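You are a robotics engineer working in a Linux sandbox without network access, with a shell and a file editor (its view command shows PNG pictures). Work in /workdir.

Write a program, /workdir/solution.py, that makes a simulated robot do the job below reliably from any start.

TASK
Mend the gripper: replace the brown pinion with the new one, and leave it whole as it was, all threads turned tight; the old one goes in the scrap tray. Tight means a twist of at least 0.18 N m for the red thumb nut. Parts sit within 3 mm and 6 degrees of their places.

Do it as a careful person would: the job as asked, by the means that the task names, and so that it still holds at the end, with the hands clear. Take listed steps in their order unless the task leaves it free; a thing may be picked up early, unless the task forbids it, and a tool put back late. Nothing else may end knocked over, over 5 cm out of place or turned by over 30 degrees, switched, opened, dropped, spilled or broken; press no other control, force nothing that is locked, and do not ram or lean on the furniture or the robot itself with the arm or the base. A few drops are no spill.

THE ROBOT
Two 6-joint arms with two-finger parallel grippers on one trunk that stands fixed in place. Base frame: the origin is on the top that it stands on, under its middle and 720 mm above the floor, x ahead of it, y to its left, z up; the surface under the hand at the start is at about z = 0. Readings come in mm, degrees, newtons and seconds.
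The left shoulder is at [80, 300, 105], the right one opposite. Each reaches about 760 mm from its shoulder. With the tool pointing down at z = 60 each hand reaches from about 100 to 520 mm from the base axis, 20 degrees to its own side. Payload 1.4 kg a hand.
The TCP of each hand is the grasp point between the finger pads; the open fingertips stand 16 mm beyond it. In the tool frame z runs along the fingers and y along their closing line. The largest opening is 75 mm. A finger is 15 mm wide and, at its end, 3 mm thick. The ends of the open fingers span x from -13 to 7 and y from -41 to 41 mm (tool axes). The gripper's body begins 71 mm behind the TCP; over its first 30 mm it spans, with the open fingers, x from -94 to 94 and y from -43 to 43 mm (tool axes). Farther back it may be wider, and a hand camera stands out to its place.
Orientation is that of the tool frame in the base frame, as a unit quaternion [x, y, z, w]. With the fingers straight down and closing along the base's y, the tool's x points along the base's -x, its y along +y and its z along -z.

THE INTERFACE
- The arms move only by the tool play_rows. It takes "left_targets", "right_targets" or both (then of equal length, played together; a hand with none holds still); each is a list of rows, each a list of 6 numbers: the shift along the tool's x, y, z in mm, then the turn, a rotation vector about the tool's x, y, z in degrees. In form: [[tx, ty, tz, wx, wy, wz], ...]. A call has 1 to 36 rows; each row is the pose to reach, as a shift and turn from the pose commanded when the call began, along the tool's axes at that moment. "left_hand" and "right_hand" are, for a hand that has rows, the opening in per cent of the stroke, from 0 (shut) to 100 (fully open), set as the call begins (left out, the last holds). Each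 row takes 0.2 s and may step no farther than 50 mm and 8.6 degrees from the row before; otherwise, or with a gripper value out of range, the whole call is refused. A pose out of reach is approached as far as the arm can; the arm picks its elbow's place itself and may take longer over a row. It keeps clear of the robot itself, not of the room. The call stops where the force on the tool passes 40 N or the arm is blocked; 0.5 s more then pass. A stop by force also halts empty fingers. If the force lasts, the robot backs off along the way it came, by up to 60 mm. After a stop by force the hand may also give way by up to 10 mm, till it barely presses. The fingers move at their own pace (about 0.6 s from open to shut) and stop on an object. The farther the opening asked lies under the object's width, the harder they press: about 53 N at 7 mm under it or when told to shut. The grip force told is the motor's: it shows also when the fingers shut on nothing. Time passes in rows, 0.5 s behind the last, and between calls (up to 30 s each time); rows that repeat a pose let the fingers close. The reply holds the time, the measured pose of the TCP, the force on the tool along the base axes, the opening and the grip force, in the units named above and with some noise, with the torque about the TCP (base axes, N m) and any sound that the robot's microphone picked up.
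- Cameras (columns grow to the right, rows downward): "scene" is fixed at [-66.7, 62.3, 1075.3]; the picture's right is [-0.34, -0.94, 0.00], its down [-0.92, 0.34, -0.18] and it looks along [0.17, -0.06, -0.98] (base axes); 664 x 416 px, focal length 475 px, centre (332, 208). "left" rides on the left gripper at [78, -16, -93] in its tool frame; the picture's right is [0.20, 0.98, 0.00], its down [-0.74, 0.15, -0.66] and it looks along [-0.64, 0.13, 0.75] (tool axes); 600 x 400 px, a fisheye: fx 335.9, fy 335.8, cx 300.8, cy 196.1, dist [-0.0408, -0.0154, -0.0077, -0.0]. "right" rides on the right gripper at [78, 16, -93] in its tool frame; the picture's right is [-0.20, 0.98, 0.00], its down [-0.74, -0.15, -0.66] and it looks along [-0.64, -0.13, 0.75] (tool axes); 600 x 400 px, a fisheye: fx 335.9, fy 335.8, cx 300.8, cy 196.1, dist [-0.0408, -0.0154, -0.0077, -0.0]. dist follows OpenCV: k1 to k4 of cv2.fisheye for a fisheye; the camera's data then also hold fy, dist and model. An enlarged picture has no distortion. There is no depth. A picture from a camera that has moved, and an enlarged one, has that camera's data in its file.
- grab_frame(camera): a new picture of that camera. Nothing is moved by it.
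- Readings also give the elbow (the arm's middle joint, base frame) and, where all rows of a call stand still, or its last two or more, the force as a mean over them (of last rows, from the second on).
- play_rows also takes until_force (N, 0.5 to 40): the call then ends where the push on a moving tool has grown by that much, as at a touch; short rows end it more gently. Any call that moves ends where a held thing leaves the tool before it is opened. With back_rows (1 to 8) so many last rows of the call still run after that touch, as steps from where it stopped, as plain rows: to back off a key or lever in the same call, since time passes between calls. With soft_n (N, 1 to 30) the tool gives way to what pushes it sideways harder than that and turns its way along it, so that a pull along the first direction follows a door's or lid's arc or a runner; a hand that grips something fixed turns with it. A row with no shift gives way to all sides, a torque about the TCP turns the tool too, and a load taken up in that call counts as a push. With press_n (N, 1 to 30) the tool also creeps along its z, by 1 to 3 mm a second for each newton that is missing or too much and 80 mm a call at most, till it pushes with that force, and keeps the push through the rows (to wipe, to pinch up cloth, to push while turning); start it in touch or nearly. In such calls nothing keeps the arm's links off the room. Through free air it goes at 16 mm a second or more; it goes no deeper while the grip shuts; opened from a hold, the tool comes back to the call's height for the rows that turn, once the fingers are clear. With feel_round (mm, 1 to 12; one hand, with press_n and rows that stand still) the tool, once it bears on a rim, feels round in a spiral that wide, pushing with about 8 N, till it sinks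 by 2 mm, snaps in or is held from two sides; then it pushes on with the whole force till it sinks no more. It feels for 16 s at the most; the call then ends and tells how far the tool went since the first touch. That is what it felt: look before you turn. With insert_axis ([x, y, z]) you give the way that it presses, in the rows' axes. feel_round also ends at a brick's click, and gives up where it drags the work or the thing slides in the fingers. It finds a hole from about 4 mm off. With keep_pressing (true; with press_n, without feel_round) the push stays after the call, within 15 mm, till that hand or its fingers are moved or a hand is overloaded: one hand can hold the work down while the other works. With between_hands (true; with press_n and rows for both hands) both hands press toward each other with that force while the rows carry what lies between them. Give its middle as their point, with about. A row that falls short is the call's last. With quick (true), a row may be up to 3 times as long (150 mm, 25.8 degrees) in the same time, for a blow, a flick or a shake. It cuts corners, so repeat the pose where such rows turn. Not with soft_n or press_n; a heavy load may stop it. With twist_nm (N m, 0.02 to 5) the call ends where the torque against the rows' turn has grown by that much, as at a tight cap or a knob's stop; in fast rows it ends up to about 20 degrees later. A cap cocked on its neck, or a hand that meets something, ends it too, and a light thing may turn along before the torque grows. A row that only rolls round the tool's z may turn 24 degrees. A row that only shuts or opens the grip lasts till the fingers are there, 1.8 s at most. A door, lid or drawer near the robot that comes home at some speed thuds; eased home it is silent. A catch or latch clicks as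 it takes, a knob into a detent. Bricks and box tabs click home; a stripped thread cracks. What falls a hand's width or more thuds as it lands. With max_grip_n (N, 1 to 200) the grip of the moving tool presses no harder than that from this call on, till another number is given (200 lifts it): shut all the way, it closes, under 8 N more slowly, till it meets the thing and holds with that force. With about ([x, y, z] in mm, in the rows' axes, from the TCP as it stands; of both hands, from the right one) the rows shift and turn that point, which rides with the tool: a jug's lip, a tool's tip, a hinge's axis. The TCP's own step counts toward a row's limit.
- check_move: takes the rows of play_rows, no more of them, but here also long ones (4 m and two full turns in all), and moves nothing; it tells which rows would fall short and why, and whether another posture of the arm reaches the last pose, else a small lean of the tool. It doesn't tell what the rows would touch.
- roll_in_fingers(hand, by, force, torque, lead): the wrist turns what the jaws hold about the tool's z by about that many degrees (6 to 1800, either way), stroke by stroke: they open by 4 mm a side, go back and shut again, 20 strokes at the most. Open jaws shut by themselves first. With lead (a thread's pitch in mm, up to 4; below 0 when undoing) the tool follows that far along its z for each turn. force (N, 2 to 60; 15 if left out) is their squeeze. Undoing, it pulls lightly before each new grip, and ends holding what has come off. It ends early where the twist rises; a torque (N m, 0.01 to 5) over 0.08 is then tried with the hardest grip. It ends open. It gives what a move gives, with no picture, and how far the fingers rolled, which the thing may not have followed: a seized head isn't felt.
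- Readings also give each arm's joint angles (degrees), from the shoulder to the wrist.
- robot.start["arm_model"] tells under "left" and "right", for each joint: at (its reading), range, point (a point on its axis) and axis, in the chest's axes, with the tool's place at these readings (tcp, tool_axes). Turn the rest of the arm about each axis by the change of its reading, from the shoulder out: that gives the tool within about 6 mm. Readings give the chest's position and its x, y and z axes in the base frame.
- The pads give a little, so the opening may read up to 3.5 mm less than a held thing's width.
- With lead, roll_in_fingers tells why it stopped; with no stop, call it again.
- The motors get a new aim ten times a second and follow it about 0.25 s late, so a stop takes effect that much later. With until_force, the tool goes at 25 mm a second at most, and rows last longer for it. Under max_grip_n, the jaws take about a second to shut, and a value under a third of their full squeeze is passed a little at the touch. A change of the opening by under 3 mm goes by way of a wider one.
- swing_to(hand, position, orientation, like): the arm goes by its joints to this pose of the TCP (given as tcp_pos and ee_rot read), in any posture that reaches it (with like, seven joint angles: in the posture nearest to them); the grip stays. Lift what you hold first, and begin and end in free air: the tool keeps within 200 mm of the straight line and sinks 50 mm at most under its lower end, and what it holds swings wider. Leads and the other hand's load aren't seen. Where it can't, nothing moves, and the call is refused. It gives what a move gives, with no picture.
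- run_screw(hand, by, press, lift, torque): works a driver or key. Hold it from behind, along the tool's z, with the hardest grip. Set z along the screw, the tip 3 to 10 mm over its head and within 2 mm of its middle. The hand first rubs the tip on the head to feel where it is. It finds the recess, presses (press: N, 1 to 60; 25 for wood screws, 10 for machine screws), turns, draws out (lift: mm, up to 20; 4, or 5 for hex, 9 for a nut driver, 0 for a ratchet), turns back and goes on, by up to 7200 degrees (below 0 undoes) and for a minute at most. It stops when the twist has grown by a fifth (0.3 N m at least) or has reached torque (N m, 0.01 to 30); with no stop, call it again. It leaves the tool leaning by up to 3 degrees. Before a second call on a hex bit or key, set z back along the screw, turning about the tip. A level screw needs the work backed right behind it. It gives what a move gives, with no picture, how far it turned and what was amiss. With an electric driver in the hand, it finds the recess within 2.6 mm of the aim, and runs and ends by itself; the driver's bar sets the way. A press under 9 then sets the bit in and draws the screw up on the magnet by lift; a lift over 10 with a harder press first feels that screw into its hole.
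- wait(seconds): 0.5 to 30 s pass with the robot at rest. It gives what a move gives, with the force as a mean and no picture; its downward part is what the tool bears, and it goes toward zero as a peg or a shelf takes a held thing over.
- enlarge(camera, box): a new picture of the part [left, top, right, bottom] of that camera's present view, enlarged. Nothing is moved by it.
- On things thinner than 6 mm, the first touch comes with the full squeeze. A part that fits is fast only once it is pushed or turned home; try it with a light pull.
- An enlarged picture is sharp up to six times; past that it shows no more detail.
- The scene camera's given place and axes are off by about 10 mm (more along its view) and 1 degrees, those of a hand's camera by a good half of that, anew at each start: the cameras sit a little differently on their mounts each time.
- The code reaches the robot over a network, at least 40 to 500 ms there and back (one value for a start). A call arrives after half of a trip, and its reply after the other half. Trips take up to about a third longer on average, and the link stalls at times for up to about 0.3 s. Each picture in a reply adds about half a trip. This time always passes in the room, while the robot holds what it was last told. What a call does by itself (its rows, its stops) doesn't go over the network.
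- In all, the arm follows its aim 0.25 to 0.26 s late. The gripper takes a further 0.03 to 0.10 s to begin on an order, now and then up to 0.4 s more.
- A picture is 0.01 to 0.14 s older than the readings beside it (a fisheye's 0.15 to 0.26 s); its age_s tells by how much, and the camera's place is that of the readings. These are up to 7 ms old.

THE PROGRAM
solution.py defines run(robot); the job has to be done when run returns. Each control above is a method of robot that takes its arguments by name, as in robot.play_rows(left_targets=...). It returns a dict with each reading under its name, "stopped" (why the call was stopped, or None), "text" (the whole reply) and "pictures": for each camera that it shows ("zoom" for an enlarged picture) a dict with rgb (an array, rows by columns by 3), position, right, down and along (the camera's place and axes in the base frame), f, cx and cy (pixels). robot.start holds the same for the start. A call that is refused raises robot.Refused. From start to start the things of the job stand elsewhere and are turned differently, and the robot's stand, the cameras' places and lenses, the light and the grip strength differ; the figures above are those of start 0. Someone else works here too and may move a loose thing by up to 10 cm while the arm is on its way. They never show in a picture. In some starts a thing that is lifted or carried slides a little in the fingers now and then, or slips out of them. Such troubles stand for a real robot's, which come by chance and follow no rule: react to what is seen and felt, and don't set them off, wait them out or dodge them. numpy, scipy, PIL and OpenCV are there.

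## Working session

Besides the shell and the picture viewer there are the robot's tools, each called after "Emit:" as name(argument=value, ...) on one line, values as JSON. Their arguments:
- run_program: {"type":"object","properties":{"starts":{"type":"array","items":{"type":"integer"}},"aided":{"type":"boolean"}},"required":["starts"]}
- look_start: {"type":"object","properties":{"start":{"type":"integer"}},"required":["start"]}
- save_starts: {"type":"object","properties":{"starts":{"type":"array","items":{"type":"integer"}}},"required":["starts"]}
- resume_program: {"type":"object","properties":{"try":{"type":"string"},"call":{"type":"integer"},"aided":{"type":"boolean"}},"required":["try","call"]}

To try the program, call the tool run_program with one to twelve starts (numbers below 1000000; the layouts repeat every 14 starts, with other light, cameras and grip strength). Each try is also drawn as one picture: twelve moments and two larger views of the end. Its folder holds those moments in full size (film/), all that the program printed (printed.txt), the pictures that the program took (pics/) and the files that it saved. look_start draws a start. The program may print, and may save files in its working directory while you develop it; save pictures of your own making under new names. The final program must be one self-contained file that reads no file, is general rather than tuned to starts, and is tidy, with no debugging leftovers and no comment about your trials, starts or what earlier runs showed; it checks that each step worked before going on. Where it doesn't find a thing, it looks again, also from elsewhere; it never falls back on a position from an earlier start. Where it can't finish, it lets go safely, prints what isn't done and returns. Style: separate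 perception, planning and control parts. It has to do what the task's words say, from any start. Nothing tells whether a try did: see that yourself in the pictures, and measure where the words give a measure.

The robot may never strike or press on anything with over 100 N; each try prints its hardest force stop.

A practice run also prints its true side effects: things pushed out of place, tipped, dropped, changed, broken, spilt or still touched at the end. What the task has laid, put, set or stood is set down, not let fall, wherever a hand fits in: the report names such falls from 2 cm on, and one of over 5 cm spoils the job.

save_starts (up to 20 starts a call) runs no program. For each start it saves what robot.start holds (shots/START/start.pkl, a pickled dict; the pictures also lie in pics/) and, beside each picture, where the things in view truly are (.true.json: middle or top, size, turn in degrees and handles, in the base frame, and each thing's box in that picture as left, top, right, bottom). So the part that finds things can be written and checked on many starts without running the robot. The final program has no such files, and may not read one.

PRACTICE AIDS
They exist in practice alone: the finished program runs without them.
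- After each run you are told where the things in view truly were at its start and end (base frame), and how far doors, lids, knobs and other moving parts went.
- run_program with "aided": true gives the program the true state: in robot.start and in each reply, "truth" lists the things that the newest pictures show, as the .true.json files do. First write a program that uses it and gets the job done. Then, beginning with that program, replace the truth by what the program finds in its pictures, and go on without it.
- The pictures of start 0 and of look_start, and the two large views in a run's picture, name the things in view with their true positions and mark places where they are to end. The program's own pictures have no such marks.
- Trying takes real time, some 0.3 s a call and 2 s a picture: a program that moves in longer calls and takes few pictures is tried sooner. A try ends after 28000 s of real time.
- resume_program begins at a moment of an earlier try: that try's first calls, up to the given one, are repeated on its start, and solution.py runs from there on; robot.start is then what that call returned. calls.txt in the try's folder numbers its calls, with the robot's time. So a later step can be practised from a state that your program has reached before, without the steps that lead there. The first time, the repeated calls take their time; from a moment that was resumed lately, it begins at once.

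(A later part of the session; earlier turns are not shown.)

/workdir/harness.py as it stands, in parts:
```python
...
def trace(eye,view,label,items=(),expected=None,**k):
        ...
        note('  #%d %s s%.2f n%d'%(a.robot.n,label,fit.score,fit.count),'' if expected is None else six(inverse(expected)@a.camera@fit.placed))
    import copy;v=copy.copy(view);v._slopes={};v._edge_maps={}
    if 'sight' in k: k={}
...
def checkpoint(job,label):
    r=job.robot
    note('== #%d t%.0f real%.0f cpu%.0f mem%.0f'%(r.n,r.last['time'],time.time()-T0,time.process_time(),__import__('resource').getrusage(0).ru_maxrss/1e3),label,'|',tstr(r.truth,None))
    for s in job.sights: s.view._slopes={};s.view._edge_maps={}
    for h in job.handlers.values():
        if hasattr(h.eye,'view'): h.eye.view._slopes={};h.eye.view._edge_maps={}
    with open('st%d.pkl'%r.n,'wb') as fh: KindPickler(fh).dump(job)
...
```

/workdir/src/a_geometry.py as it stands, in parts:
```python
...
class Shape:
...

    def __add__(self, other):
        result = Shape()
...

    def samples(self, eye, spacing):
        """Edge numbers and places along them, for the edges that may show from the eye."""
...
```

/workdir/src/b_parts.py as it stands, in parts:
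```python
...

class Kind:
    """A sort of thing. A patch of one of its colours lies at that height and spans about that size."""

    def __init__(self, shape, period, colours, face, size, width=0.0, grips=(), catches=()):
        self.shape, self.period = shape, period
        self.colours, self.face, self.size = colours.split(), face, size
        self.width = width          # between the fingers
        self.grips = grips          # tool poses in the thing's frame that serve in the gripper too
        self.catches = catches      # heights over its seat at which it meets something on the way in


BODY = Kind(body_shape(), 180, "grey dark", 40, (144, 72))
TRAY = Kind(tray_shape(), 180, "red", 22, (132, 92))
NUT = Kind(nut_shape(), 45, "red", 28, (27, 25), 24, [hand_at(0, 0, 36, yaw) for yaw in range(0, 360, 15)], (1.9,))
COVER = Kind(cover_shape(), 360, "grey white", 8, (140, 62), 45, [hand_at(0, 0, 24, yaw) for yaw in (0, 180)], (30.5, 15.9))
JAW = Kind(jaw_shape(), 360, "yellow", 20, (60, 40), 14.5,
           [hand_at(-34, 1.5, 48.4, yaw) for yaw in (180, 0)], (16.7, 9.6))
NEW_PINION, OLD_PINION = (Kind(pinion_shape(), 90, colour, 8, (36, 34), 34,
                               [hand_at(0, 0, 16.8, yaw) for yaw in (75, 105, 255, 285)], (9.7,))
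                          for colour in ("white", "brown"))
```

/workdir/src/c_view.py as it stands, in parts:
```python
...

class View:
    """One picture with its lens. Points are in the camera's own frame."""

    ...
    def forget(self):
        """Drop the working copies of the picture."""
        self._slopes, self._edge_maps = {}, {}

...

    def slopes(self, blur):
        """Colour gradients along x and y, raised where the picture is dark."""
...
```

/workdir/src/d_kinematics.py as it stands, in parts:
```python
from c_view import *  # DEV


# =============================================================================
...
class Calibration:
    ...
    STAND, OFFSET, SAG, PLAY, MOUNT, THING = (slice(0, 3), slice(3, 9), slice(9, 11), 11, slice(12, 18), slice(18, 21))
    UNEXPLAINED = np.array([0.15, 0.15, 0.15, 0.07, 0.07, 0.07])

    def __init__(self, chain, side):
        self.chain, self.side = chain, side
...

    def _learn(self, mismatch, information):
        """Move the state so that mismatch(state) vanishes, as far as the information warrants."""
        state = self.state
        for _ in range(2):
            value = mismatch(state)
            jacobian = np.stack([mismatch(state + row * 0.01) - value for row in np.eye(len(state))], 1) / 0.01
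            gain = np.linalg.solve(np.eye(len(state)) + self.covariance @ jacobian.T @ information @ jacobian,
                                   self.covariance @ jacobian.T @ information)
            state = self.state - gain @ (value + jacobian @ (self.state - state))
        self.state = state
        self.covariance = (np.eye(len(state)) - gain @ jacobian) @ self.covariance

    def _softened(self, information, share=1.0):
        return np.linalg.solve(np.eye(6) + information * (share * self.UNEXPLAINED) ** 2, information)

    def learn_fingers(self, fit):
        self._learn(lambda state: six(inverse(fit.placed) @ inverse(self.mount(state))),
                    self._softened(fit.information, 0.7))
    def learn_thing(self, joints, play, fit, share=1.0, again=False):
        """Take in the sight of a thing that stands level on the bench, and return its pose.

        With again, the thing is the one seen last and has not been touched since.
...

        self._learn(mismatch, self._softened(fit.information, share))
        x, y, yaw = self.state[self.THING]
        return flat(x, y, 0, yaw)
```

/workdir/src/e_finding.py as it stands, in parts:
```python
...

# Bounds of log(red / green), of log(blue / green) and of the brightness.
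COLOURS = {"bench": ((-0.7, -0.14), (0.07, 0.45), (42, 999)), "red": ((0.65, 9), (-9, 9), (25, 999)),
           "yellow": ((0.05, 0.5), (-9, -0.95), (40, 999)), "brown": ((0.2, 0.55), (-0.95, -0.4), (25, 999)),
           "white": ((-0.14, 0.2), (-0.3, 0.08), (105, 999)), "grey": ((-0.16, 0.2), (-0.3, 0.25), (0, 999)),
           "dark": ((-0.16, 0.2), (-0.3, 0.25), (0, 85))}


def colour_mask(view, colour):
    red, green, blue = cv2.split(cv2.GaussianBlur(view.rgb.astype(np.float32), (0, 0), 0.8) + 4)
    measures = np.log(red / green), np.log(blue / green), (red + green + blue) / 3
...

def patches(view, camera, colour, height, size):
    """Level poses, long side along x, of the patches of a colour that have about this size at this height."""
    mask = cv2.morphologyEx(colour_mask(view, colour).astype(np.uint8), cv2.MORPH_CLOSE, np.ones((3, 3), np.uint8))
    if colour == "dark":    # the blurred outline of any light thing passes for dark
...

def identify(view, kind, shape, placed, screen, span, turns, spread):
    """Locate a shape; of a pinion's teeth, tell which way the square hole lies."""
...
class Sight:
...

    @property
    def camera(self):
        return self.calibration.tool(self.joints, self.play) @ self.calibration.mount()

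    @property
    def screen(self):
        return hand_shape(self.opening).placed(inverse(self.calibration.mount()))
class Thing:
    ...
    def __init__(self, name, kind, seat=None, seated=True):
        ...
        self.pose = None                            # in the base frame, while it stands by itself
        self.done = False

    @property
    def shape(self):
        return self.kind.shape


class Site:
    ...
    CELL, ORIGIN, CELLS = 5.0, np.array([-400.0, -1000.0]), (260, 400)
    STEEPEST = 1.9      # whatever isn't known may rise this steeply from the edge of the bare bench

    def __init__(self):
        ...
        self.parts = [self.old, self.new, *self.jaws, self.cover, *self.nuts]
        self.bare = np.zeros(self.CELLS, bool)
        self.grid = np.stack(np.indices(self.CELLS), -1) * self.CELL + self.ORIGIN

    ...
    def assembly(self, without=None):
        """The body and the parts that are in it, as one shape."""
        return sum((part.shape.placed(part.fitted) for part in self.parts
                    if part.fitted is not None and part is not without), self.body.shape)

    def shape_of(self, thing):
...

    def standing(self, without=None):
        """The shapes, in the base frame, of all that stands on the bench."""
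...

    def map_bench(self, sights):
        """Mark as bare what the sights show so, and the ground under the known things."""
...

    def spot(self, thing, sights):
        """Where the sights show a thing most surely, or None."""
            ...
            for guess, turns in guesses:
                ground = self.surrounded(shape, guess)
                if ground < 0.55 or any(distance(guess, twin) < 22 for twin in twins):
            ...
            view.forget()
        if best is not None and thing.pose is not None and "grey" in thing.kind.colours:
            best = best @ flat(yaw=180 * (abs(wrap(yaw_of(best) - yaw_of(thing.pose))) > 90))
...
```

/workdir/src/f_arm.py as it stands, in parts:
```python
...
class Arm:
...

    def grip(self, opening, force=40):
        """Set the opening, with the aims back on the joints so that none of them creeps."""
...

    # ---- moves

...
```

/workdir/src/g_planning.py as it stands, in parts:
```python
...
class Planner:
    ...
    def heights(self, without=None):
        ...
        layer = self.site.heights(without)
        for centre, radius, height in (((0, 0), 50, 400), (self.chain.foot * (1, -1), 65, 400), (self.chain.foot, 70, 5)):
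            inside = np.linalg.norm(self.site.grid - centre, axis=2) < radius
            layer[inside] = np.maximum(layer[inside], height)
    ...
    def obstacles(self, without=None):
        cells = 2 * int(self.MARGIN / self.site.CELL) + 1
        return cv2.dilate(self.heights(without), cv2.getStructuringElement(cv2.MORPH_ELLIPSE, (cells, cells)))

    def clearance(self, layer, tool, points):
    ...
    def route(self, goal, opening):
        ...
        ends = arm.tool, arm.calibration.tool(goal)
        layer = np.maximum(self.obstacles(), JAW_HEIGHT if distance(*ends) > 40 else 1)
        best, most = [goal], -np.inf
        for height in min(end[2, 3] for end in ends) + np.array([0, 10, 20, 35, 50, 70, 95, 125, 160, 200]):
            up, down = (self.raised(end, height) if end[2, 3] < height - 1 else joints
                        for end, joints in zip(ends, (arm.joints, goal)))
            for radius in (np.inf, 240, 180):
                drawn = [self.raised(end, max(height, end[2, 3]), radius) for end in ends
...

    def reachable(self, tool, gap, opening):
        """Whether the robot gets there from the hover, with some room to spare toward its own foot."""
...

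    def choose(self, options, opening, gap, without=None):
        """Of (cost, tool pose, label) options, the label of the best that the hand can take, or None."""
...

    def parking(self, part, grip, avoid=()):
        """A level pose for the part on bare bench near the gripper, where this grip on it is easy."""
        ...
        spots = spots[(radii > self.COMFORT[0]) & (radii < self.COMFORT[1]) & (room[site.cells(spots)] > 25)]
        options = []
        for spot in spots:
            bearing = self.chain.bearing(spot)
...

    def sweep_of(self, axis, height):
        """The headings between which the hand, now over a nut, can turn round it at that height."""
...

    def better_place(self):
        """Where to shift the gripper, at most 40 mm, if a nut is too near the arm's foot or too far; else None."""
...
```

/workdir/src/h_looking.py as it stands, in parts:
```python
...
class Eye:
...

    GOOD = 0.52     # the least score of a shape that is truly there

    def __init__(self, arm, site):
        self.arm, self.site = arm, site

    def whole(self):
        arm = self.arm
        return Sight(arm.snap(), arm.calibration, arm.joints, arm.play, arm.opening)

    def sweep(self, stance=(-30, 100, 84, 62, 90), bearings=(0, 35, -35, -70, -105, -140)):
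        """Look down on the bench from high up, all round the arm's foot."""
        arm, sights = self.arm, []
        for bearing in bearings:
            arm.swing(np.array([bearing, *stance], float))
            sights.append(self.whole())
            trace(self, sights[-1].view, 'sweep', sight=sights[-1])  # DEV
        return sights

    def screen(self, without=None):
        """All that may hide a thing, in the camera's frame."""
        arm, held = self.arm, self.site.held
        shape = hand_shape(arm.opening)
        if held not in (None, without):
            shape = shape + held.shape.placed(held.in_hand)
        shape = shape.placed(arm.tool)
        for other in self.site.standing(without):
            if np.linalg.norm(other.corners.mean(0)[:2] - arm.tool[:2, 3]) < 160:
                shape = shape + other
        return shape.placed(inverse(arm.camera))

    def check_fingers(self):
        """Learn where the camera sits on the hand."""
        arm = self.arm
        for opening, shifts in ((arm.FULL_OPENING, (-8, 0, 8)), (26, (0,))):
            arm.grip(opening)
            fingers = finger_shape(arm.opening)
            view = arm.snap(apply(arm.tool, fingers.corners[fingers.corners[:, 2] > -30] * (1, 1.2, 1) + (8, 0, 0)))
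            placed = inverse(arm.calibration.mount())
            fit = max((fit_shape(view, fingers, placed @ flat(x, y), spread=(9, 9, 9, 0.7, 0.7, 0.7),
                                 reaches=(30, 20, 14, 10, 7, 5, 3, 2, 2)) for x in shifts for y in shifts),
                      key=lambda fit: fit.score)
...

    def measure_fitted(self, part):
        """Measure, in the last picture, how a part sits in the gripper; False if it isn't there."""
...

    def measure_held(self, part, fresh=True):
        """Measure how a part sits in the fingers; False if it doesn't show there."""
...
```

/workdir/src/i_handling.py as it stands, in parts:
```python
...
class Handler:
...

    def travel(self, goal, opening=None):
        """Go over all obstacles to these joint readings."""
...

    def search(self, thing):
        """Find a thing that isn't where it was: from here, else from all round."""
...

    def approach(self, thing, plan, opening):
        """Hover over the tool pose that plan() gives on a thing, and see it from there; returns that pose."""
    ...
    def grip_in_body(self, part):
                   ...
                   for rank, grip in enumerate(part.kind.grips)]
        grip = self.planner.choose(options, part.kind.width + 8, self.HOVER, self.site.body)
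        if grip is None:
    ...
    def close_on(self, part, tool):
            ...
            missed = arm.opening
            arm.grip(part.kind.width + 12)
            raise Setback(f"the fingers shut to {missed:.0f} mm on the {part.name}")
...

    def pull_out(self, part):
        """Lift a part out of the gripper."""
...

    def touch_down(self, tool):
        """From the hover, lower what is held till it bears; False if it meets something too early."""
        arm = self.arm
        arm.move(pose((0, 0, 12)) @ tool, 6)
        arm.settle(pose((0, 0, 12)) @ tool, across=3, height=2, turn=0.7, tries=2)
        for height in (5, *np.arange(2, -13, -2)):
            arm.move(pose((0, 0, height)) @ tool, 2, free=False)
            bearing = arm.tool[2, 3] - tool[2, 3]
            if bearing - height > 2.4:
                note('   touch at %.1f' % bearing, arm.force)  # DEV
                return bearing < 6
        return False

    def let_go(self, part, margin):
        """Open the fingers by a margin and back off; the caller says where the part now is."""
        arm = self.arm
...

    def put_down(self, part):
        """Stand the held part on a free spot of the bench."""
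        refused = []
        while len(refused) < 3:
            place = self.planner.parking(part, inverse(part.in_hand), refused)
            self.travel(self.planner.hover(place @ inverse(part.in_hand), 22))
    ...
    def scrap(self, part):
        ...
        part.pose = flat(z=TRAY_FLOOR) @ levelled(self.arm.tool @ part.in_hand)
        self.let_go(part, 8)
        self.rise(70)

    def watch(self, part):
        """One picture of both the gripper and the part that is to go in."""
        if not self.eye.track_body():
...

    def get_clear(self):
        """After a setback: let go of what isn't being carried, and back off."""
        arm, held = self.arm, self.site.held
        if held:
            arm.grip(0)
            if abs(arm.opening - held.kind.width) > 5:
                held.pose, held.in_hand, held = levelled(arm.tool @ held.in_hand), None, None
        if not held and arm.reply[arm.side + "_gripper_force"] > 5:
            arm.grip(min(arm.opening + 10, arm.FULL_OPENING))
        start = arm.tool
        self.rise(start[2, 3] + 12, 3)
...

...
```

View /tmp/m.png

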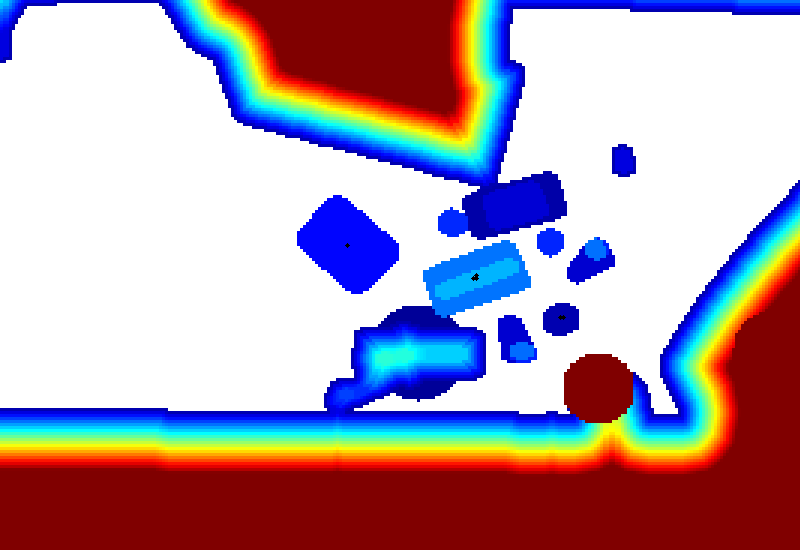

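```bash
cd /workdir && cp -r src /tmp/src_024 && cat > /tmp/e1.py <<'E'
exec(open('/tmp/ed.py').read())
# ---------------- geometry
sub('a_geometry.py','''    def __add__(self, other):''','''    def blank(self):
        """The same shape with no edges to look for."""
        result = Shape()
        result.solids, result.corners = self.solids, self.corners
        return result

    def __add__(self, other):''')
# ---------------- parts
between('b_parts.py','class Kind:',None,'''class Kind:
    """A sort of thing. A patch of one of its colours lies at that height and spans about that size."""

    def __init__(self, shape, period, colours, face, size, width=0.0, opening=0.0, grips=(), catches=()):
        self.shape, self.period = shape, period
        self.colours, self.face, self.size = colours.split(), face, size
        self.width = width          # between the fingers
        self.opening = opening      # of the fingers on their way round it
        self.grips = grips          # tool poses in the thing's frame that serve in the gripper too
        self.catches = catches      # heights over its seat at which it meets something on the way in


BODY = Kind(body_shape(), 180, "grey dark", 40, (144, 72))
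TRAY = Kind(tray_shape(), 180, "red", 22, (132, 92))
NUT = Kind(nut_shape(), 45, "red", 28, (27, 25), 24, 42,
           [hand_at(0, 0, 36, yaw) for yaw in range(0, 360, 15)], (1.9,))
COVER = Kind(cover_shape(), 360, "grey white", 8, (140, 62), 45, 54,
             [hand_at(0, 0, 24.5, yaw) for yaw in (0, 180)], (30.5, 15.9))
JAW = Kind(jaw_shape(), 360, "yellow", 20, (60, 40), 14.5, 28,
           [hand_at(-34, 1.5, 48.4, yaw) for yaw in (180, 0)], (16.7, 9.6))
NEW_PINION, OLD_PINION = (Kind(pinion_shape(), 90, colour, 8, (36, 34), 34, 43,
                               [hand_at(0, 0, 16.8, yaw) for yaw in (75, 105, 255, 285)], (9.7,))
                          for colour in ("white", "brown"))
''')
# ---------------- view
sub('c_view.py','self._slopes, self._edge_maps = {}, {}','self._slopes, self._edge_maps, self._masks = {}, {}, {}')
sub('c_view.py','''class View:
''','''# Bounds of log(red / green), of log(blue / green) and of the brightness.
COLOURS = {"bench": ((-0.7, -0.14), (0.07, 0.45), (42, 999)), "red": ((0.65, 9), (-9, 9), (25, 999)),
           "yellow": ((0.05, 0.5), (-9, -0.95), (40, 999)), "brown": ((0.2, 0.55), (-0.95, -0.4), (25, 999)),
           "white": ((-0.14, 0.2), (-0.3, 0.08), (105, 999)), "grey": ((-0.16, 0.2), (-0.3, 0.25), (0, 999)),
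           "dark": ((-0.16, 0.2), (-0.3, 0.25), (0, 85))}


class View:
''')
sub('c_view.py','''    def slopes(self, blur):''','''    def mask(self, colour):
        """Which pixels have a colour."""
        if colour not in self._masks:
            red, green, blue = cv2.split(cv2.GaussianBlur(self.rgb.astype(np.float32), (0, 0), 0.8) + 4)
            measures = np.log(red / green), np.log(blue / green), (red + green + blue) / 3
            mask = np.all([(least < measure) & (measure < most)
                           for measure, (least, most) in zip(measures, COLOURS[colour])], 0)
            if colour == "bench" and mask.any():
                mask &= measures[2] > 0.45 * np.median(measures[2][mask])
            self._masks[colour] = mask
        return self._masks[colour]

    def shows(self, colour, points):
        """At which of these points the picture has a colour."""
        pixels = self.project(points)
        columns, rows = np.clip(np.round(pixels).astype(int), 0, self.size - 1).T
        return self.mask(colour)[rows, columns] & self.contains(pixels) & (points[:, 2] > 0)

    def slopes(self, blur):''')
# ---------------- finding
between('e_finding.py','# Bounds of log','def patches','')
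sub('e_finding.py','colour_mask(view, colour).astype','view.mask(colour).astype')
sub('e_finding.py','''        self.done = False

    @property
    def shape(self):
        return self.kind.shape
''','''        self.doubtful = False                       # it may or may not be in the gripper
        self.done = False

    @property
    def shape(self):
        return self.kind.shape
''')
sub('e_finding.py','''        return sum((part.shape.placed(part.fitted) for part in self.parts
                    if part.fitted is not None and part is not without), self.body.shape)
''','''        return sum(((part.shape.blank() if part.doubtful else part.shape).placed(part.fitted)
                    for part in self.parts if part.fitted is not None and part is not without), self.body.shape)
''')
sub('e_finding.py','''    def standing(self, without=None):''','''    def in_tray(self, points, margin=0.0):
        """Which points lie over the tray."""
        if self.tray.pose is None:
            return np.zeros(np.shape(points)[:-1], bool)
        return (np.abs(apply(inverse(self.tray.pose), points)[..., :2]) < TRAY.shape.corners.max(0)[:2] + margin).all(-1)

    def standing(self, without=None):''')
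between('e_finding.py','    def map_bench','    def spot','''    def map_bench(self, sights, doubt=0.0):
        """Mark as bare what the sights show so and the ground under the known things, but for a doubtful margin."""
        points = at_height(self.grid.reshape(-1, 2), 0)
        bare = np.zeros(self.CELLS, np.uint8)
        for shape in self.standing():
            self._cover(bare, shape.corners, 1)
        bare = cv2.dilate(bare, self.disc(10 + doubt))
        for sight in sights:
            camera = sight.camera
            near = np.linalg.norm(points - camera[:3, 3], axis=1) < 2 * camera[2, 3]
            seen = sight.view.shows("bench", apply(inverse(camera), points)) & near
            bare |= cv2.morphologyEx(seen.reshape(self.CELLS).astype(np.uint8), cv2.MORPH_OPEN, np.ones((3, 3), np.uint8))
        self.bare |= cv2.erode(cv2.morphologyEx(bare, cv2.MORPH_CLOSE, np.ones((3, 3), np.uint8)), self.disc(doubt)) > 0

    def disc(self, radius):
        cells = 2 * int(radius / self.CELL) + 1
        return cv2.getStructuringElement(cv2.MORPH_ELLIPSE, (cells, cells))

    def surrounded(self, shape, placed, sight):
        """The share of open ground round a thing; a drawing on the leaflet has little."""
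        half = np.abs(shape.corners[:, :2]).max(0) + 20
        ring = circle(1, count=48)
        ring = apply(placed, at_height(half * ring / np.abs(ring).max(1, keepdims=True), 0))
        return float((self.bare[self.cells(ring)] | sight.view.shows("bench", apply(inverse(sight.camera), ring))).mean())

''')
sub('e_finding.py','self.surrounded(shape, guess)','self.surrounded(shape, guess, sight)')
sub('e_finding.py','''        if best is not None and thing.pose is not None and "grey"''','''        if best is not None and thing.seat is not None and self.in_tray(best[:3, 3]):
            best = flat(z=TRAY_FLOOR) @ best
        if best is not None and thing.pose is not None and "grey"''')
# ---------------- arm
between('f_arm.py','    def grip(self','    # ---- moves','''    def pause(self):
        self.play_aims([self.aim] * 2, free=False)

    def grip(self, opening, force=40):
        """Set the opening and wait for the fingers, with the aims back on the joints so that none of them creeps."""
        self.play_aims([self.joints.copy()] * 3, opening, free=False, max_grip_n=force)
        for _ in range(4):
            if abs(self.opening - opening) > 0.8 and self.squeeze < 0.6 * force:
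                self.pause()

''')
sub('f_arm.py','''    @property
    def twist(self):''','''    @property
    def squeeze(self):
        return self.reply[self.side + "_gripper_force"]

    @property
    def twist(self):''')
# ---------------- planning
sub('g_planning.py','''        for centre, radius, height in (((0, 0), 50, 400), (self.chain.foot * (1, -1), 65, 400), (self.chain.foot, 70, 5)):
''','''        for centre, radius, height in (((0, 0), 50, 60), ((0, 0), 25, 400),
                                       (self.chain.foot * (1, -1), 65, 400), (self.chain.foot, 70, 5)):
''')
sub('g_planning.py','''        cells = 2 * int(self.MARGIN / self.site.CELL) + 1
        return cv2.dilate(self.heights(without), cv2.getStructuringElement(cv2.MORPH_ELLIPSE, (cells, cells)))
''','''        return cv2.dilate(self.heights(without), self.site.disc(self.MARGIN))
''')
sub('g_planning.py','''        layer = np.maximum(self.obstacles(), JAW_HEIGHT if distance(*ends) > 40 else 1)
''','''        layer = np.maximum(self.obstacles(), JAW_HEIGHT if distance(*ends) > 40 else 1)
        for point in np.vstack([apply(end, points[points[:, 2] < -60]) for end in ends]):
            if layer[self.site.cells(point)] > max(point[2] - 11, 100):     # nothing is as high as that where the hand goes
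                near = np.linalg.norm(self.site.grid - point[:2], axis=2) < 20
                layer[near] = np.minimum(layer[near], max(point[2] - 11, 100))
''')
between('g_planning.py','    def reachable','    def choose','''    def passable(self, stops):
        """Whether the robot would go through these joint readings without meeting itself."""
        path = between([self.arm.joints, *stops], 22)
        return self.arm.can_follow(path) == len(path)

    def reachable(self, tool, gap, opening):
        """Whether the robot gets there from the hover, with some room to spare toward its own foot."""
        joints, hover = self.arm.joints_for(tool), self.hover(tool, gap)
        nearer = self.arm.joints_for(pose(-5 * self.chain.outward(tool[:3, 3])) @ tool, joints)
        return hover is not None and nearer is not None and self.passable([*self.route(hover, opening), joints, nearer])

    def viewpoint(self, thing, turn, height):
        """Joint readings, heading that far from outward, at which the camera has a thing before it; or None."""
        calibration, (x, y, _) = self.arm.calibration, thing.pose[:3, 3]
        options = []
        for back in range(-30, 200, 20):
            joints = self.raised(hand_at(x, y, 0, self.chain.bearing((x, y)) + turn) @ flat(back), height)
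            if joints is not None:
                seen = unit(apply(inverse(calibration.tool(joints) @ calibration.mount()), (x, y, thing.kind.face)))
                options.append((np.hypot(seen[0], seen[1] + 0.17), joints))
        options.sort(key=lambda option: option[0])
        return next((joints for miss, joints in options
                     if miss < 0.4 and self.passable(self.route(joints, self.arm.opening))), None)

''')
between('g_planning.py','    def parking','        options = []\n        for spot in spots','''    def parking(self, part, grip, avoid=(), shared=False):
        """A level pose for the part on bare bench near the gripper, where this grip on it is easy.

        With shared, the other hand has to reach it too.
        """
        site, opening = self.site, part.kind.width + 16
        layer, points, outline = self.obstacles(part), hand_points(opening), part.shape.outline(30)
        room = cv2.distanceTransform((self.heights(part) == 0).astype(np.uint8), cv2.DIST_L2, 5) * site.CELL
        spots = site.grid[::3, ::3].reshape(-1, 2)
        radii = np.linalg.norm(spots - self.chain.foot, axis=1)
        if shared:
            handy = np.maximum(radii, np.linalg.norm(spots - self.chain.foot * (1, -1), axis=1)) < self.COMFORT[1] + 60
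        else:
            handy = radii < self.COMFORT[1]
        spots = spots[handy & (radii > self.COMFORT[0]) & (room[site.cells(spots)] > 25)]
''')
between('g_planning.py','    def sweep_of','    def better_place','''    def sweep_of(self, axis, height, push):
        """The headings between which the hand, now over a nut, can turn round it at that height with a push (N)."""
        arm = self.arm
        bearing = self.chain.bearing(axis)
        start = bearing + wrap(heading_of(arm.tool) - bearing)
        x, y, _ = axis - 4 * self.chain.outward(axis)
        ends = []
        for way in (-1, 1):
            path, joints = [], arm.joints
            for heading in start + way * np.arange(0, 250, 8):
                joints = arm.joints_for(hand_at(x, y, height, heading), joints)
                if not self.chain.within_limits(joints, 6):
                    break
                path.append(joints)
            pushing = [joints + arm.lean_on(joints, push) for joints in path]
            count = min(arm.can_follow(path), arm.can_follow(pushing)) if path else 0
            ends.append(start + way * 8 * max(count - 1, 0))
        return ends

''')
E
python /tmp/e1.py && sed -i 's/v._slopes={};v._edge_maps={}/v.forget()/; s/s.view._slopes={};s.view._edge_maps={}/s.view.forget()/; s/h.eye.view._slopes={};h.eye.view._edge_maps={}/h.eye.view.forget()/; s/out\[-1\]\[.view.\]._edge_maps={}/out[-1]["view"].forget()/' harness.py && grep -n "forget" harness.py
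```

```text
38:                if isinstance(out[-1],dict) and 'view' in out[-1]: out[-1]["view"].forget()
46:    import copy;v=copy.copy(view);v.forget()
52:    for s in job.sights: s.view.forget()
54:        if hasattr(h.eye,'view'): h.eye.view.forget()
```

```bash
cd /workdir && python show.py 024_start15 608 613 && cat > /tmp/e2.py <<'E'
exec(open('/tmp/ed.py').read())
sub('a_geometry.py','''    def samples(self, eye, spacing):''','''    def filling(self, spacing=3.0):
        """Points all through the solids."""
        marks = [np.arange(low + spacing / 2, high, spacing) for low, high in zip(self.corners.min(0), self.corners.max(0))]
        points = np.stack(np.meshgrid(*marks), -1).reshape(-1, 3)
        return points[np.any([(points @ planes[:, :3].T < -planes[:, 3]).all(1) for planes in self.solids], 0)]

    def samples(self, eye, spacing):''')
sub('b_parts.py','''        self.shape, self.period = shape, period
''','''        self.shape, self.period, self.filling = shape, period, shape.filling()
''')
# ---------------- calibration gate
between('d_kinematics.py','    def _learn(','    def _softened','''    def _learn(self, mismatch, information):
        """Move the state so that mismatch(state) vanishes, as far as the information warrants; False if it is absurd."""
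        state = self.state
        for _ in range(2):
            value = mismatch(state)
            jacobian = np.stack([mismatch(state + row * 0.01) - value for row in np.eye(len(state))], 1) / 0.01
            weight = np.linalg.solve(np.eye(6) + information @ jacobian @ self.covariance @ jacobian.T, information)
            gain, surprise = self.covariance @ jacobian.T @ weight, value + jacobian @ (self.state - state)
            state = self.state - gain @ surprise
        note('   surprise %.0f' % (surprise @ weight @ surprise))  # DEV
        if surprise @ weight @ surprise > self.ABSURD:
            return False
        self.state = state
        self.covariance = (np.eye(len(state)) - gain @ jacobian) @ self.covariance
        return True

''')
sub('d_kinematics.py','from c_view import *  # DEV\n','from c_view import *  # DEV\nfrom harness import note  # DEV\n')
sub('d_kinematics.py','''0.07, 0.07, 0.07])
''','''0.07, 0.07, 0.07])
    ABSURD = 300.0      # squared standard deviations
''')
sub('d_kinematics.py','''"""Take in the sight of a thing that stands level on the bench, and return its pose.
''','''"""Take in the sight of a thing that stands level on the bench, and return its pose; None if it doesn't.
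''')
sub('d_kinematics.py','''        self._learn(mismatch, self._softened(fit.information, share))
        x, y, yaw = self.state[self.THING]
        return flat(x, y, 0, yaw)
''','''        if not self._learn(mismatch, self._softened(fit.information, share)):
            return self.learn_thing(joints, play, fit, share) if again else None
        x, y, yaw = self.state[self.THING]
        return flat(x, y, 0, yaw)

    def height_doubt(self, joints):
        """The standard deviation of the tool's height over the bench."""
        slope = np.array([self.tool(joints, 0, self.state + row * 0.01)[2, 3] for row in np.eye(len(self.state))])
        slope = (slope - self.tool(joints)[2, 3]) / 0.01
        return float(np.sqrt(slope @ self.covariance @ slope))
''')
sub('e_finding.py','''def identify(''','''def colour_share(view, kind, placed, screen):
    """How much of what should show of a thing has its colour."""
    points = apply(placed, kind.filling[::len(kind.filling) // 300 + 1])
    points = points[view.contains(view.project(points)) & ~screen.hides(np.zeros(3), points)]
    return float(np.any([view.shows(colour, points) for colour in kind.colours], 0).mean()) if len(points) else 0.0


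def identify(''')
# ---------------- looking
between('h_looking.py','    def check_fingers','    def measure_fitted','''    def check_fingers(self, opening):
        """Learn where the camera sits on the hand; False if the fingers don't show clearly."""
        arm = self.arm
        arm.grip(opening)
        arm.pause()
        fingers = finger_shape(arm.opening)
        view = arm.snap(apply(arm.tool, fingers.corners[fingers.corners[:, 2] > -30] * (1, 1.2, 1) + (8, 0, 0)))
        placed = inverse(arm.calibration.mount())
        fit = max((fit_shape(view, fingers, placed @ flat(x, y, z), spread=(9, 9, 9, 0.7, 0.7, 0.7),
                             reaches=(30, 20, 14, 10, 7, 5, 3, 2, 2))
                   for x in (-8, 0, 8) for y in (-8, 0, 8) for z in (-6, 6)), key=lambda fit: fit.score)
        trace(self, view, 'fingers', [(fingers, fit)])  # DEV
        if fit.score > 0.75:
            arm.calibration.learn_fingers(fit)
        return fit.score > 0.75

    def close_look(self, thing, span=14.0, again=False):
        """Measure a thing that stands about where it is thought to; False if it isn't there."""
        arm, site, shape = self.arm, self.site, self.site.shape_of(thing)
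        corners = apply(thing.pose, shape.corners)
        self.view = view = arm.snap(np.vstack([corners + (x, y, 0) for x, y in circle(span, count=4)]))
        screen = self.screen(thing)
        turns = (0, 15, 30) if thing.kind is NUT else (-10, -5, 0, 5, 10)
        fit = identify(view, thing.kind, shape, inverse(arm.camera) @ thing.pose, screen, span, turns, (8, 8, 5, 2, 2, 8))
        trace(self, view, 'close ' + thing.name, [(shape, fit)], thing.pose)  # DEV
        note('   colour %.2f' % colour_share(view, thing.kind, fit.placed, screen))  # DEV
        if fit.score < self.GOOD or fit.count < 30:
            return False
        seen = arm.camera @ fit.placed
        if site.in_tray(seen[:3, 3]) or thing is site.tray:
            level = flat(z=0 if thing is site.tray else TRAY_FLOOR) @ levelled(seen)
        else:
            level = arm.calibration.learn_thing(arm.joints, arm.play, fit, 1 if thing is site.body else 5, again)
        if level is not None:
            fit = fit_shape(view, shape, fit.placed, screen, (5, 5, 1, 0.3, 0.3, 5), inverse(arm.camera) @ level, (2, 2))
        thing.pose = arm.camera @ fit.placed
        return True

''')
sub('h_looking.py','''    def measure_held(''','''    def find_in_body(self, part):
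        """Look in the last picture for a part that has dropped into the gripper, or onto it; False if it hasn't."""
        body, screen = inverse(self.arm.camera) @ self.site.body.pose, self.screen(part)
        fits = [locate_shape(self.view, part.shape, body @ flat(z=height) @ part.seat, screen, 12, (-12, 0, 12), (6, 6, 6, 9, 9, 9))
                for height in np.arange(0, part.kind.catches[0] + 5, 4)]
        fit = max(fits, key=lambda fit: fit.score * min(fit.count / 40, colour_share(self.view, part.kind, fit.placed, screen) / 0.5, 1))
        trace(self, self.view, 'dropped ' + part.name, [(part.shape, fit)], self.site.body.pose @ part.seat)  # DEV
        if fit.score < self.GOOD or colour_share(self.view, part.kind, fit.placed, screen) < 0.4:
            return False
        part.fitted = inverse(body) @ fit.placed
        return True

    def measure_held(''')
# ---------------- handling
between('i_handling.py','    def __init__(self, arm, site):','    def travel','''    def __init__(self, arm, site):
        self.arm, self.site = arm, site
        self.eye, self.planner = Eye(arm, site), Planner(arm, site)
        self.sights = []
        self.calibrated = False

    def survey(self):
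        """Lift the hand from where it starts and look over its side of the bench."""
        arm = self.arm
        x, y, z = arm.tool[:3, 3] - 70 * arm.chain.outward(arm.tool[:3, 3])
        arm.move(hand_at(x, y, z + 12, heading_of(arm.tool)))
        self.sights = self.eye.sweep()

    def calibrate(self, thing):
        """Learn the errors of arm and camera from the fingers, and from a thing seen from several sides."""
        arm, eye = self.arm, self.eye
        views, misses, fingers_known = [(0, 170), (0, 125), (-55, 130), (55, 130)], 0, False
        again = False
        while views:
            joints = self.planner.viewpoint(thing, *views[0])
            if joints is not None:
                self.travel(joints)
                if not fingers_known and eye.check_fingers(arm.FULL_OPENING):
                    fingers_known = True
                    eye.check_fingers(26)
                    arm.grip(arm.FULL_OPENING)
                again = eye.close_look(thing, 14 if again else 30, again)
                if not again and misses < 4:
                    misses += 1
                    self.search(thing)
                    continue
                self.calibrated |= again and fingers_known
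            views.pop(0)
        note('cal', arm.calibration.state, 'friction', arm.friction)  # DEV
        if not self.calibrated:
            raise Setback(f"the {thing.name} and the fingers don't show clearly")

''')
between('i_handling.py','    def search(','    def approach','''    def retire(self):
        """Get the arm out of the other one's way."""
        self.go_aloft()
        self.arm.swing(np.array([self.arm.joints[0], *self.eye.HIGH_UP]))
        self.arm.swing(np.array([-75, *self.eye.HIGH_UP]))
        self.arm.swing(np.array([-75, -12, 80, 84, 62, 90.0]))

    def search(self, thing):
        """Find a thing that isn't where it was: from here, else from over its last place, else from all round."""
        site, eye = self.site, self.eye
        found = site.spot(thing, [eye.whole()])
        for turn, height in ((0, 190), (70, 170), (-70, 170)):
            if found is None and thing.pose is not None:
                joints = self.planner.viewpoint(thing, turn, height)
                if joints is not None:
                    self.travel(joints)
                    found = site.spot(thing, [eye.whole()])
        for stance, bearings in ((eye.HIGH_UP, (35, 0, -35, -70, -105, -140)), (eye.OTHER_WAY, (-70, -35, 0, 35, 70, 95))):
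            if found is None:
                self.go_aloft()
                sights = eye.sweep(stance, bearings)
                site.map_bench(sights, 0 if self.calibrated else site.DOUBT)
                found = site.spot(thing, sights)
        if found is None:
            raise Setback(f"the {thing.name} is nowhere to be seen")
        thing.pose = found
        if thing is site.body:
            site.home = found

''')
sub('h_looking.py','''    GOOD = 0.52     # the least score of a shape that is truly there
''','''    GOOD = 0.52     # the least score of a shape that is truly there
    HIGH_UP, OTHER_WAY = (-30.0, 100, 84, 62, 90), (-20.0, 95, 80, 118, -90)     # all joints but the first
''')
sub('h_looking.py','stance=(-30, 100, 84, 62, 90)','stance=HIGH_UP')
sub('e_finding.py','''    STEEPEST =''','''    DOUBT = 25.0        # how far off an arm may see things before it is calibrated
    STEEPEST =''')
sub('e_finding.py','''        self.bare = np.zeros(self.CELLS, bool)
''','''        self.home = None    # where the gripper was found
        self.bare = np.zeros(self.CELLS, bool)
''')
sub('i_handling.py','self.planner.choose(options, part.kind.width + 8, self.HOVER, self.site.body)','self.planner.choose(options, part.kind.opening, self.HOVER, self.site.body)')
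sub('i_handling.py','arm.grip(part.kind.width + 12)','arm.grip(part.kind.opening + 6)')
between('i_handling.py','    def pull_out','    def touch_down','''    def holds_well(self, part):
        """Whether the part sits in the fingers so that it can go into the gripper."""
        for grip in part.kind.grips:
            off = six(grip @ part.in_hand)
            if np.linalg.norm(off[3:]) < 11 and np.linalg.norm(six(part.in_hand @ grip)[:3]) < 7:
                return self.planner.reachable(self.site.body.pose @ part.seat @ grip, self.HOVER, part.kind.opening)
        return False

    def pull_out(self, part):
        """Lift a part out of the gripper."""
        site, arm = self.site, self.arm
        grip = inverse(part.seat) @ self.approach(site.body, lambda: part.seat @ self.grip_in_body(part), part.kind.opening)
        self.eye.measure_fitted(part)
        self.close_on(part, site.pose_of(part) @ grip)
        self.take(part)
        start = arm.tool
        for lift in np.arange(5, part.kind.catches[0] + 9, 5):
            arm.move(pose((0, 0, lift)) @ start, 2.5, free=False)
        self.check_held(part)

    def pick_up(self, part, grips):
        """Lift a part off the bench, with the best of these (cost, grip) pairs."""
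        opening, turns = part.kind.opening, range(0, 360, part.kind.period)

        def plan():
            options = [(cost, part.pose @ flat(yaw=turn) @ grip, (turn, grip)) for cost, grip in grips for turn in turns]
            choice = self.planner.choose(options, opening, self.HOVER, part)
            if choice is None:
                raise OutOfReach(f"the {part.name} is out of reach")
            part.pose = part.pose @ flat(yaw=choice[0])
            return choice[1]

        grip = self.approach(part, plan, opening)
        self.close_on(part, part.pose @ grip)
        self.take(part)
        self.arm.move(pose((0, 0, 8)) @ self.arm.tool @ flat(z=-12), 6, free=False)
        self.check_held(part)

    def shift_body(self, plan):
        """Slide the whole gripper by its cover to the pose that plan() gives, if any."""
        arm, body, cover = self.arm, self.site.body, self.site.cover
        grip = self.approach(body, lambda: cover.seat @ self.grip_in_body(cover), cover.kind.opening)
        place = plan()
        if place is not None:
            self.close_on(cover, body.pose @ grip)
            start = arm.tool
            arm.move(levelled(place) @ inverse(levelled(body.pose)) @ start, 3, free=False)
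            body.pose = levelled(arm.tool @ inverse(start) @ body.pose)
            self.let_go(cover, 12)

''')
between('i_handling.py','    def touch_down','    def let_go','''    def touch_down(self, tool):
        """From the hover, lower what is held till it bears; False if it meets something too early."""
        arm = self.arm
        doubt = min(3 * arm.calibration.height_doubt(arm.joints), 15)
        arm.move(pose((0, 0, 10 + doubt)) @ tool, 6)
        arm.settle(pose((0, 0, 10 + doubt)) @ tool, across=3, height=2, turn=0.7, tries=2)
        for height in np.arange(3 + doubt, -12 - doubt, -2):
            arm.move(pose((0, 0, height)) @ tool, 2, free=False)
            bearing = arm.tool[2, 3] - tool[2, 3]
            if bearing - height > 2.4:
                note('   touch at %.1f doubt %.1f' % (bearing, doubt), arm.force)  # DEV
                return bearing < 5 + doubt
        return False

''')
sub('i_handling.py','def put_down(self, part):\n        """Stand the held part on a free spot of the bench."""','def put_down(self, part, shared=False):\n        """Stand the held part on a free spot of the bench; with shared, on one that both hands reach."""')
sub('i_handling.py','inverse(part.in_hand), refused)','inverse(part.in_hand), refused, shared)')
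sub('i_handling.py','''        self.let_go(part, 8)
        self.rise(70)
''','''        self.let_go(part, 8)
        self.rise(70)
        if not self.eye.close_look(part):
            raise Setback(f"the {part.name} doesn't show in the tray")
''')
between('i_handling.py','    def get_clear',None,'''    def get_clear(self):
        """After a setback: let go of what isn't being carried, and back off."""
        arm, held = self.arm, self.site.held
        if held:
            arm.grip(0)
            if abs(arm.opening - held.kind.width) > 5:
                held.pose, held.in_hand, held = levelled(arm.tool @ held.in_hand), None, None
        if not held and arm.squeeze > 5:
            arm.grip(min(arm.opening + 10, arm.FULL_OPENING))
        start = arm.tool
        self.rise(start[2, 3] + 12, 3)
        arm.swing(self.planner.raised(start, max(start[2, 3] + 25, 125)))

    def find_again(self, part):
        """Find out where a part that isn't held has got to: into the gripper, the tray, or onto the bench."""
        site, eye = self.site, self.eye
        last = site.pose_of(part)
        if distance(last, site.body.pose) < 100:
            part.pose, part.fitted, part.doubtful = None, part.seat, True
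            self.approach(site.body, lambda: flat(z=10) @ part.seat @ self.grip_in_body(part), 60)
            part.doubtful = False
            if eye.measure_fitted(part) or (part.kind is not NUT and eye.find_in_body(part)):
                return
        part.pose, part.fitted = flat(z=TRAY_FLOOR * site.in_tray(last[:3, 3])) @ levelled(last), None
        joints = self.planner.viewpoint(part, 0, 125)
        if joints is not None:
            self.travel(joints, 60)
        if not eye.close_look(part, 25):
            self.search(part)
''')
# ---------------- screwing
sub('j_screwing.py','TIGHT = 0.30        # N m','TIGHT = 0.31        # N m as read, of which up to 0.1 is the joints\' friction')
sub('j_screwing.py','''    def tool_at(self, heading, lift=0.0):''','''    @property
    def push(self):
        return self.FIRM * (self.site.body.pose[:3, :3] @ (-self.SLANT * np.sign(self.nut.seat[0, 3]), 0, -1))

    def tool_at(self, heading, lift=0.0):''')
sub('j_screwing.py','sweep_of(self.axis, self.LOWEST)','sweep_of(self.axis, self.LOWEST, self.push)')
sub('j_screwing.py','''        push = self.FIRM * (self.site.body.pose[:3, :3] @ (-self.SLANT * np.sign(self.nut.seat[0, 3]), 0, -1))
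''','')
sub('j_screwing.py','arm.lean_on(joints, push)','arm.lean_on(joints, self.push)')
sub('j_screwing.py','self.OPENING + 6)','NUT.opening)')
between('j_screwing.py','    def tighten(',None,'''    def tighten(self):
        """Turn on step by step till the twist is reached, or stays high for long."""
        spare = max(self.high - self.low - 170, 0)
        first, last = self.high - 0.3 * spare, self.low + 0.7 * spare
        for _ in range(int(1000 / (first - last)) + 1):
            self.take_hold(first, 60, look=True)
            twists = [0.0] * 8

            def steps():
                while self.heading > last + 5:
                    yield -3.5 if max(twists[-2:]) > 0.13 or len(twists) < 10 else -12

            for twist in self.press_round(steps()):
                twists.append(twist)
                if np.mean(twists[-3:]) >= self.TIGHT or min(twists[-8:]) > 0.2:
                    self.ease_off()
                    return self.set_rise(0)
            self.ease_off()
            self.set_rise(self.rise - (first - last) / 360)
        raise Setback("the nut doesn't get tight")

    def leave(self):
        """Let go, and see from above that the nut is down on its seat."""
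        self.arm.grip(self.OPENING + 4)
        self.handler.rise(self.LOWEST + 25, 5)
        self.handler.approach(self.site.body, lambda: self.nut.seat @ self.handler.grip_in_body(self.nut), None)
        if self.measure() > 1.5:
            raise Setback("the nut got tight before it was down")
        self.nut.done = True
''')
between('k_job.py','class Job:',None,'''class Job:
    PATIENCE = 6    # setbacks that one step may have

    def __init__(self, robot):
        self.robot, self.site = robot, Site()
        self.handlers = {}
        self.main = self.handler = None     # the hand that does the work, and the one that is out now
        self.scrapper = None                # the hand that reaches the tray

    # ---- getting ready

    def hand(self, side):
        """One side's handler; the first time, it surveys its side of the bench."""
        if side not in self.handlers:
            self.handlers[side] = Handler(Arm(self.robot, side), self.site)
            self.handlers[side].survey()
        return self.handlers[side]

    def remap(self):
        self.site.bare[:] = False
        for handler in self.handlers.values():
            trusted = handler is (self.main or handler)
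            self.site.map_bench(handler.sights, 0 if trusted else self.site.DOUBT)

    def other_side(self):
        return "left" if self.handler.arm.side == "right" else "right"

    def turn_to(self, side, thing=None):
        """Go on with the hand of that side, which has never worked before unless no thing is given."""
        if self.handler is not None and self.handler.arm.side != side:
            self.handler.retire()
        self.handler = self.hand(side)
        if thing is not None and not self.handler.calibrated:
            self.handler.calibrate(thing)

    def locate(self, thing):
        """Find a thing in the surveys of one side or both, or else by a search."""
        site = self.site
        thing.pose = site.spot(thing, self.handler.sights)
        if thing.pose is None:
            side = self.handler.arm.side
            if self.other_side() not in self.handlers:
                self.turn_to(self.other_side())
                self.remap()
                self.turn_to(side)
            thing.pose = site.spot(thing, self.handlers[self.other_side()].sights)
        if thing.pose is None:
            self.handler.search(thing)

    def prepare(self, body):
        """Find the things, choose the hand and learn its errors."""
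        site = self.site
        if self.main is None:
            self.turn_to("right")
            self.remap()
            self.locate(body)
            if body.pose[1, 3] > 0:
                self.turn_to("left")
                found = site.spot(body, self.handler.sights)
                body.pose = body.pose if found is None else found
            self.main = self.scrapper = self.handler
            self.remap()
        self.turn_to(self.main.arm.side, body)
        site.home = body.pose
        self.remap()
        for thing in (site.tray, site.new):
            self.locate(thing)
        self.remap()

    def make_room(self, body):
        """Shift the whole gripper a little if the hand couldn't turn round its nuts."""
        if self.main.planner.better_place() is not None:
            self.main.shift_body(self.main.planner.better_place)
        body.done = True

    # ---- the parts

    @staticmethod
    def any_grips(part):
        """The grips that serve on the bench, leaning ones too."""
        grips = part.kind.grips[:2] + [flat(yaw=30) @ part.kind.grips[1]] * (part.kind.period == 90)
        return [(0.5 * abs(lean), flat(z=0.07 * abs(lean)) @ grip @ pose((0, 0, 11), (0, lean, 0)) @ flat(z=-11))
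                for grip in grips for lean in (0, 15, -15, 30, -30)]

    def fetch(self, part, grips):
        """Pick a part up off the bench: by one of these grips, else by any, else with the other hand."""
        for options in (grips, self.any_grips(part)):
            try:
                return self.handler.pick_up(part, options)
            except OutOfReach:
                pass
        self.turn_to(self.other_side(), part)
        self.handler.pick_up(part, self.any_grips(part))

    def remove(self, part):
        site = self.site
        if part.fitted is not None:
            self.turn_to(self.main.arm.side)
            if part.kind is NUT:
                Screwer(self.main, part).unscrew()
            else:
                self.main.pull_out(part)
        if part is not site.old:
            return self.handler.put_down(part)
        if part.in_hand is None and not site.in_tray(part.pose[:3, 3], -12):
            self.turn_to(self.scrapper.arm.side, part)
            self.fetch(part, [])
        if part.in_hand is not None:
            try:
                self.handler.scrap(part)
            except OutOfReach:
                self.handler.put_down(part, shared=True)
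                self.turn_to(self.other_side(), part)
                self.scrapper = self.handler
                return
        part.done = True

    def replace(self, part):
        main = self.main
        if part.in_hand is None:
            self.turn_to(main.arm.side)
        if part.pose is not None:
            self.fetch(part, [(0, main.grip_in_body(part))])
        elif part.fitted is not None and part.kind is NUT:
            return Screwer(main, part).resume()
        elif part.fitted is not None and not main.sits_right(part):
            main.pull_out(part)
        if part.in_hand is not None:
            if self.handler is not main or not main.holds_well(part):
                return self.handler.put_down(part, shared=self.handler is not main)
            if part.kind is NUT:
                return Screwer(main, part).start()
            main.fit_in(part)
        part.done = True

    def put_back(self, body):
        """Slide the gripper back to where it stood."""
        self.turn_to(self.main.arm.side)
        self.main.shift_body(lambda: self.site.home)
        self.site.home = body.pose

    # ---- the order of work

    def steps_left(self):
        """What is still to do, in order: a description, a function and the thing to call it with."""
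        site, steps = self.site, []
        if site.tray.pose is None or (site.new.pose is None and not site.body.done):
            steps.append(("find the gripper, the new pinion and the tray", self.prepare, site.body))
        if not site.body.done:
            steps.append(("make room round the gripper", self.make_room, site.body))
        if not site.old.done:
            steps += [(f"take out the {part.name}", self.remove, part) for part in (*site.nuts, site.cover, *site.jaws)
                      if part.pose is None]
            steps.append((f"take the {site.old.name} to the tray", self.remove, site.old))
        steps += [(f"put in the {part.name}", self.replace, part)
                  for part in (site.new, *site.jaws[::-1], site.cover, *site.nuts[::-1]) if not part.done]
        if not steps and (distance(site.home, site.body.pose) > 35 or abs(yaw_of(inverse(site.home) @ site.body.pose)) > 20):
            steps.append(("slide the gripper back to its place", self.put_back, site.body))
        return steps

    def recover(self, thing):
        """Get the hand clear after a setback, and see again where the part in work is."""
        if self.handler is not None:
            self.handler.get_clear()
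        if thing is not self.site.body and thing.in_hand is None:
            self.handler.find_again(thing)

    def work(self):
        """Do step after step; a step that fails, or leads nowhere, is tried again a few times."""
        tries, troubled, last_trouble = {}, None, "it led nowhere"
        while steps := self.steps_left():
            description, action, thing = troubled or steps[0]
            checkpoint(self, description)  # DEV
            tries[thing, action] = tries.get((thing, action), 0) + 1
            if tries[thing, action] > 2 * self.PATIENCE:
                raise Setback(f"could not {description}: {last_trouble}")
            try:
                if troubled:
                    self.recover(thing)
                    troubled = None
                else:
                    action(thing)
            except (Setback, self.robot.Refused) as trouble:
                note('!! setback', description, '|', trouble, '|', tstr(self.robot.truth, None))  # DEV
                troubled, last_trouble = (description, action, thing), trouble

    def wind_up(self):
        """Put down what is still held, and take the hand out of the way."""
        handler = self.handler
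        for attempt in (handler.get_clear, lambda: self.site.held and handler.put_down(self.site.held), handler.go_aloft):
            try:
                attempt()
            except (Setback, self.robot.Refused):
                pass


def run(robot):
    job = Job(robot)
    try:
        job.work()
        print("The gripper is mended, and the brown pinion is in the scrap tray.")
    except Setback as trouble:
        print(f"Stopped: {trouble}.")
        print("Not done:", "; ".join(description for description, _, _ in job.steps_left()))
    if job.handler is not None:
        job.wind_up()
''')
E
python /tmp/e2.py && sed -i 's/    for s in job.sights: s.view.forget()/    for s in [s for h in job.handlers.values() for s in h.sights]: s.view.forget()/' harness.py && python -c "
from harness import *
import k_job" && sed -i "s/note('== #%d t%.0f real%.0f cpu%.0f mem%.0f'%(r.n,r.last\['time'\]/note('== #%d t%.0f real%.0f cpu%.0f mem%.0f'%(r.n,r.last.get('time',0)/" harness.py
```

```text
(no output)
```

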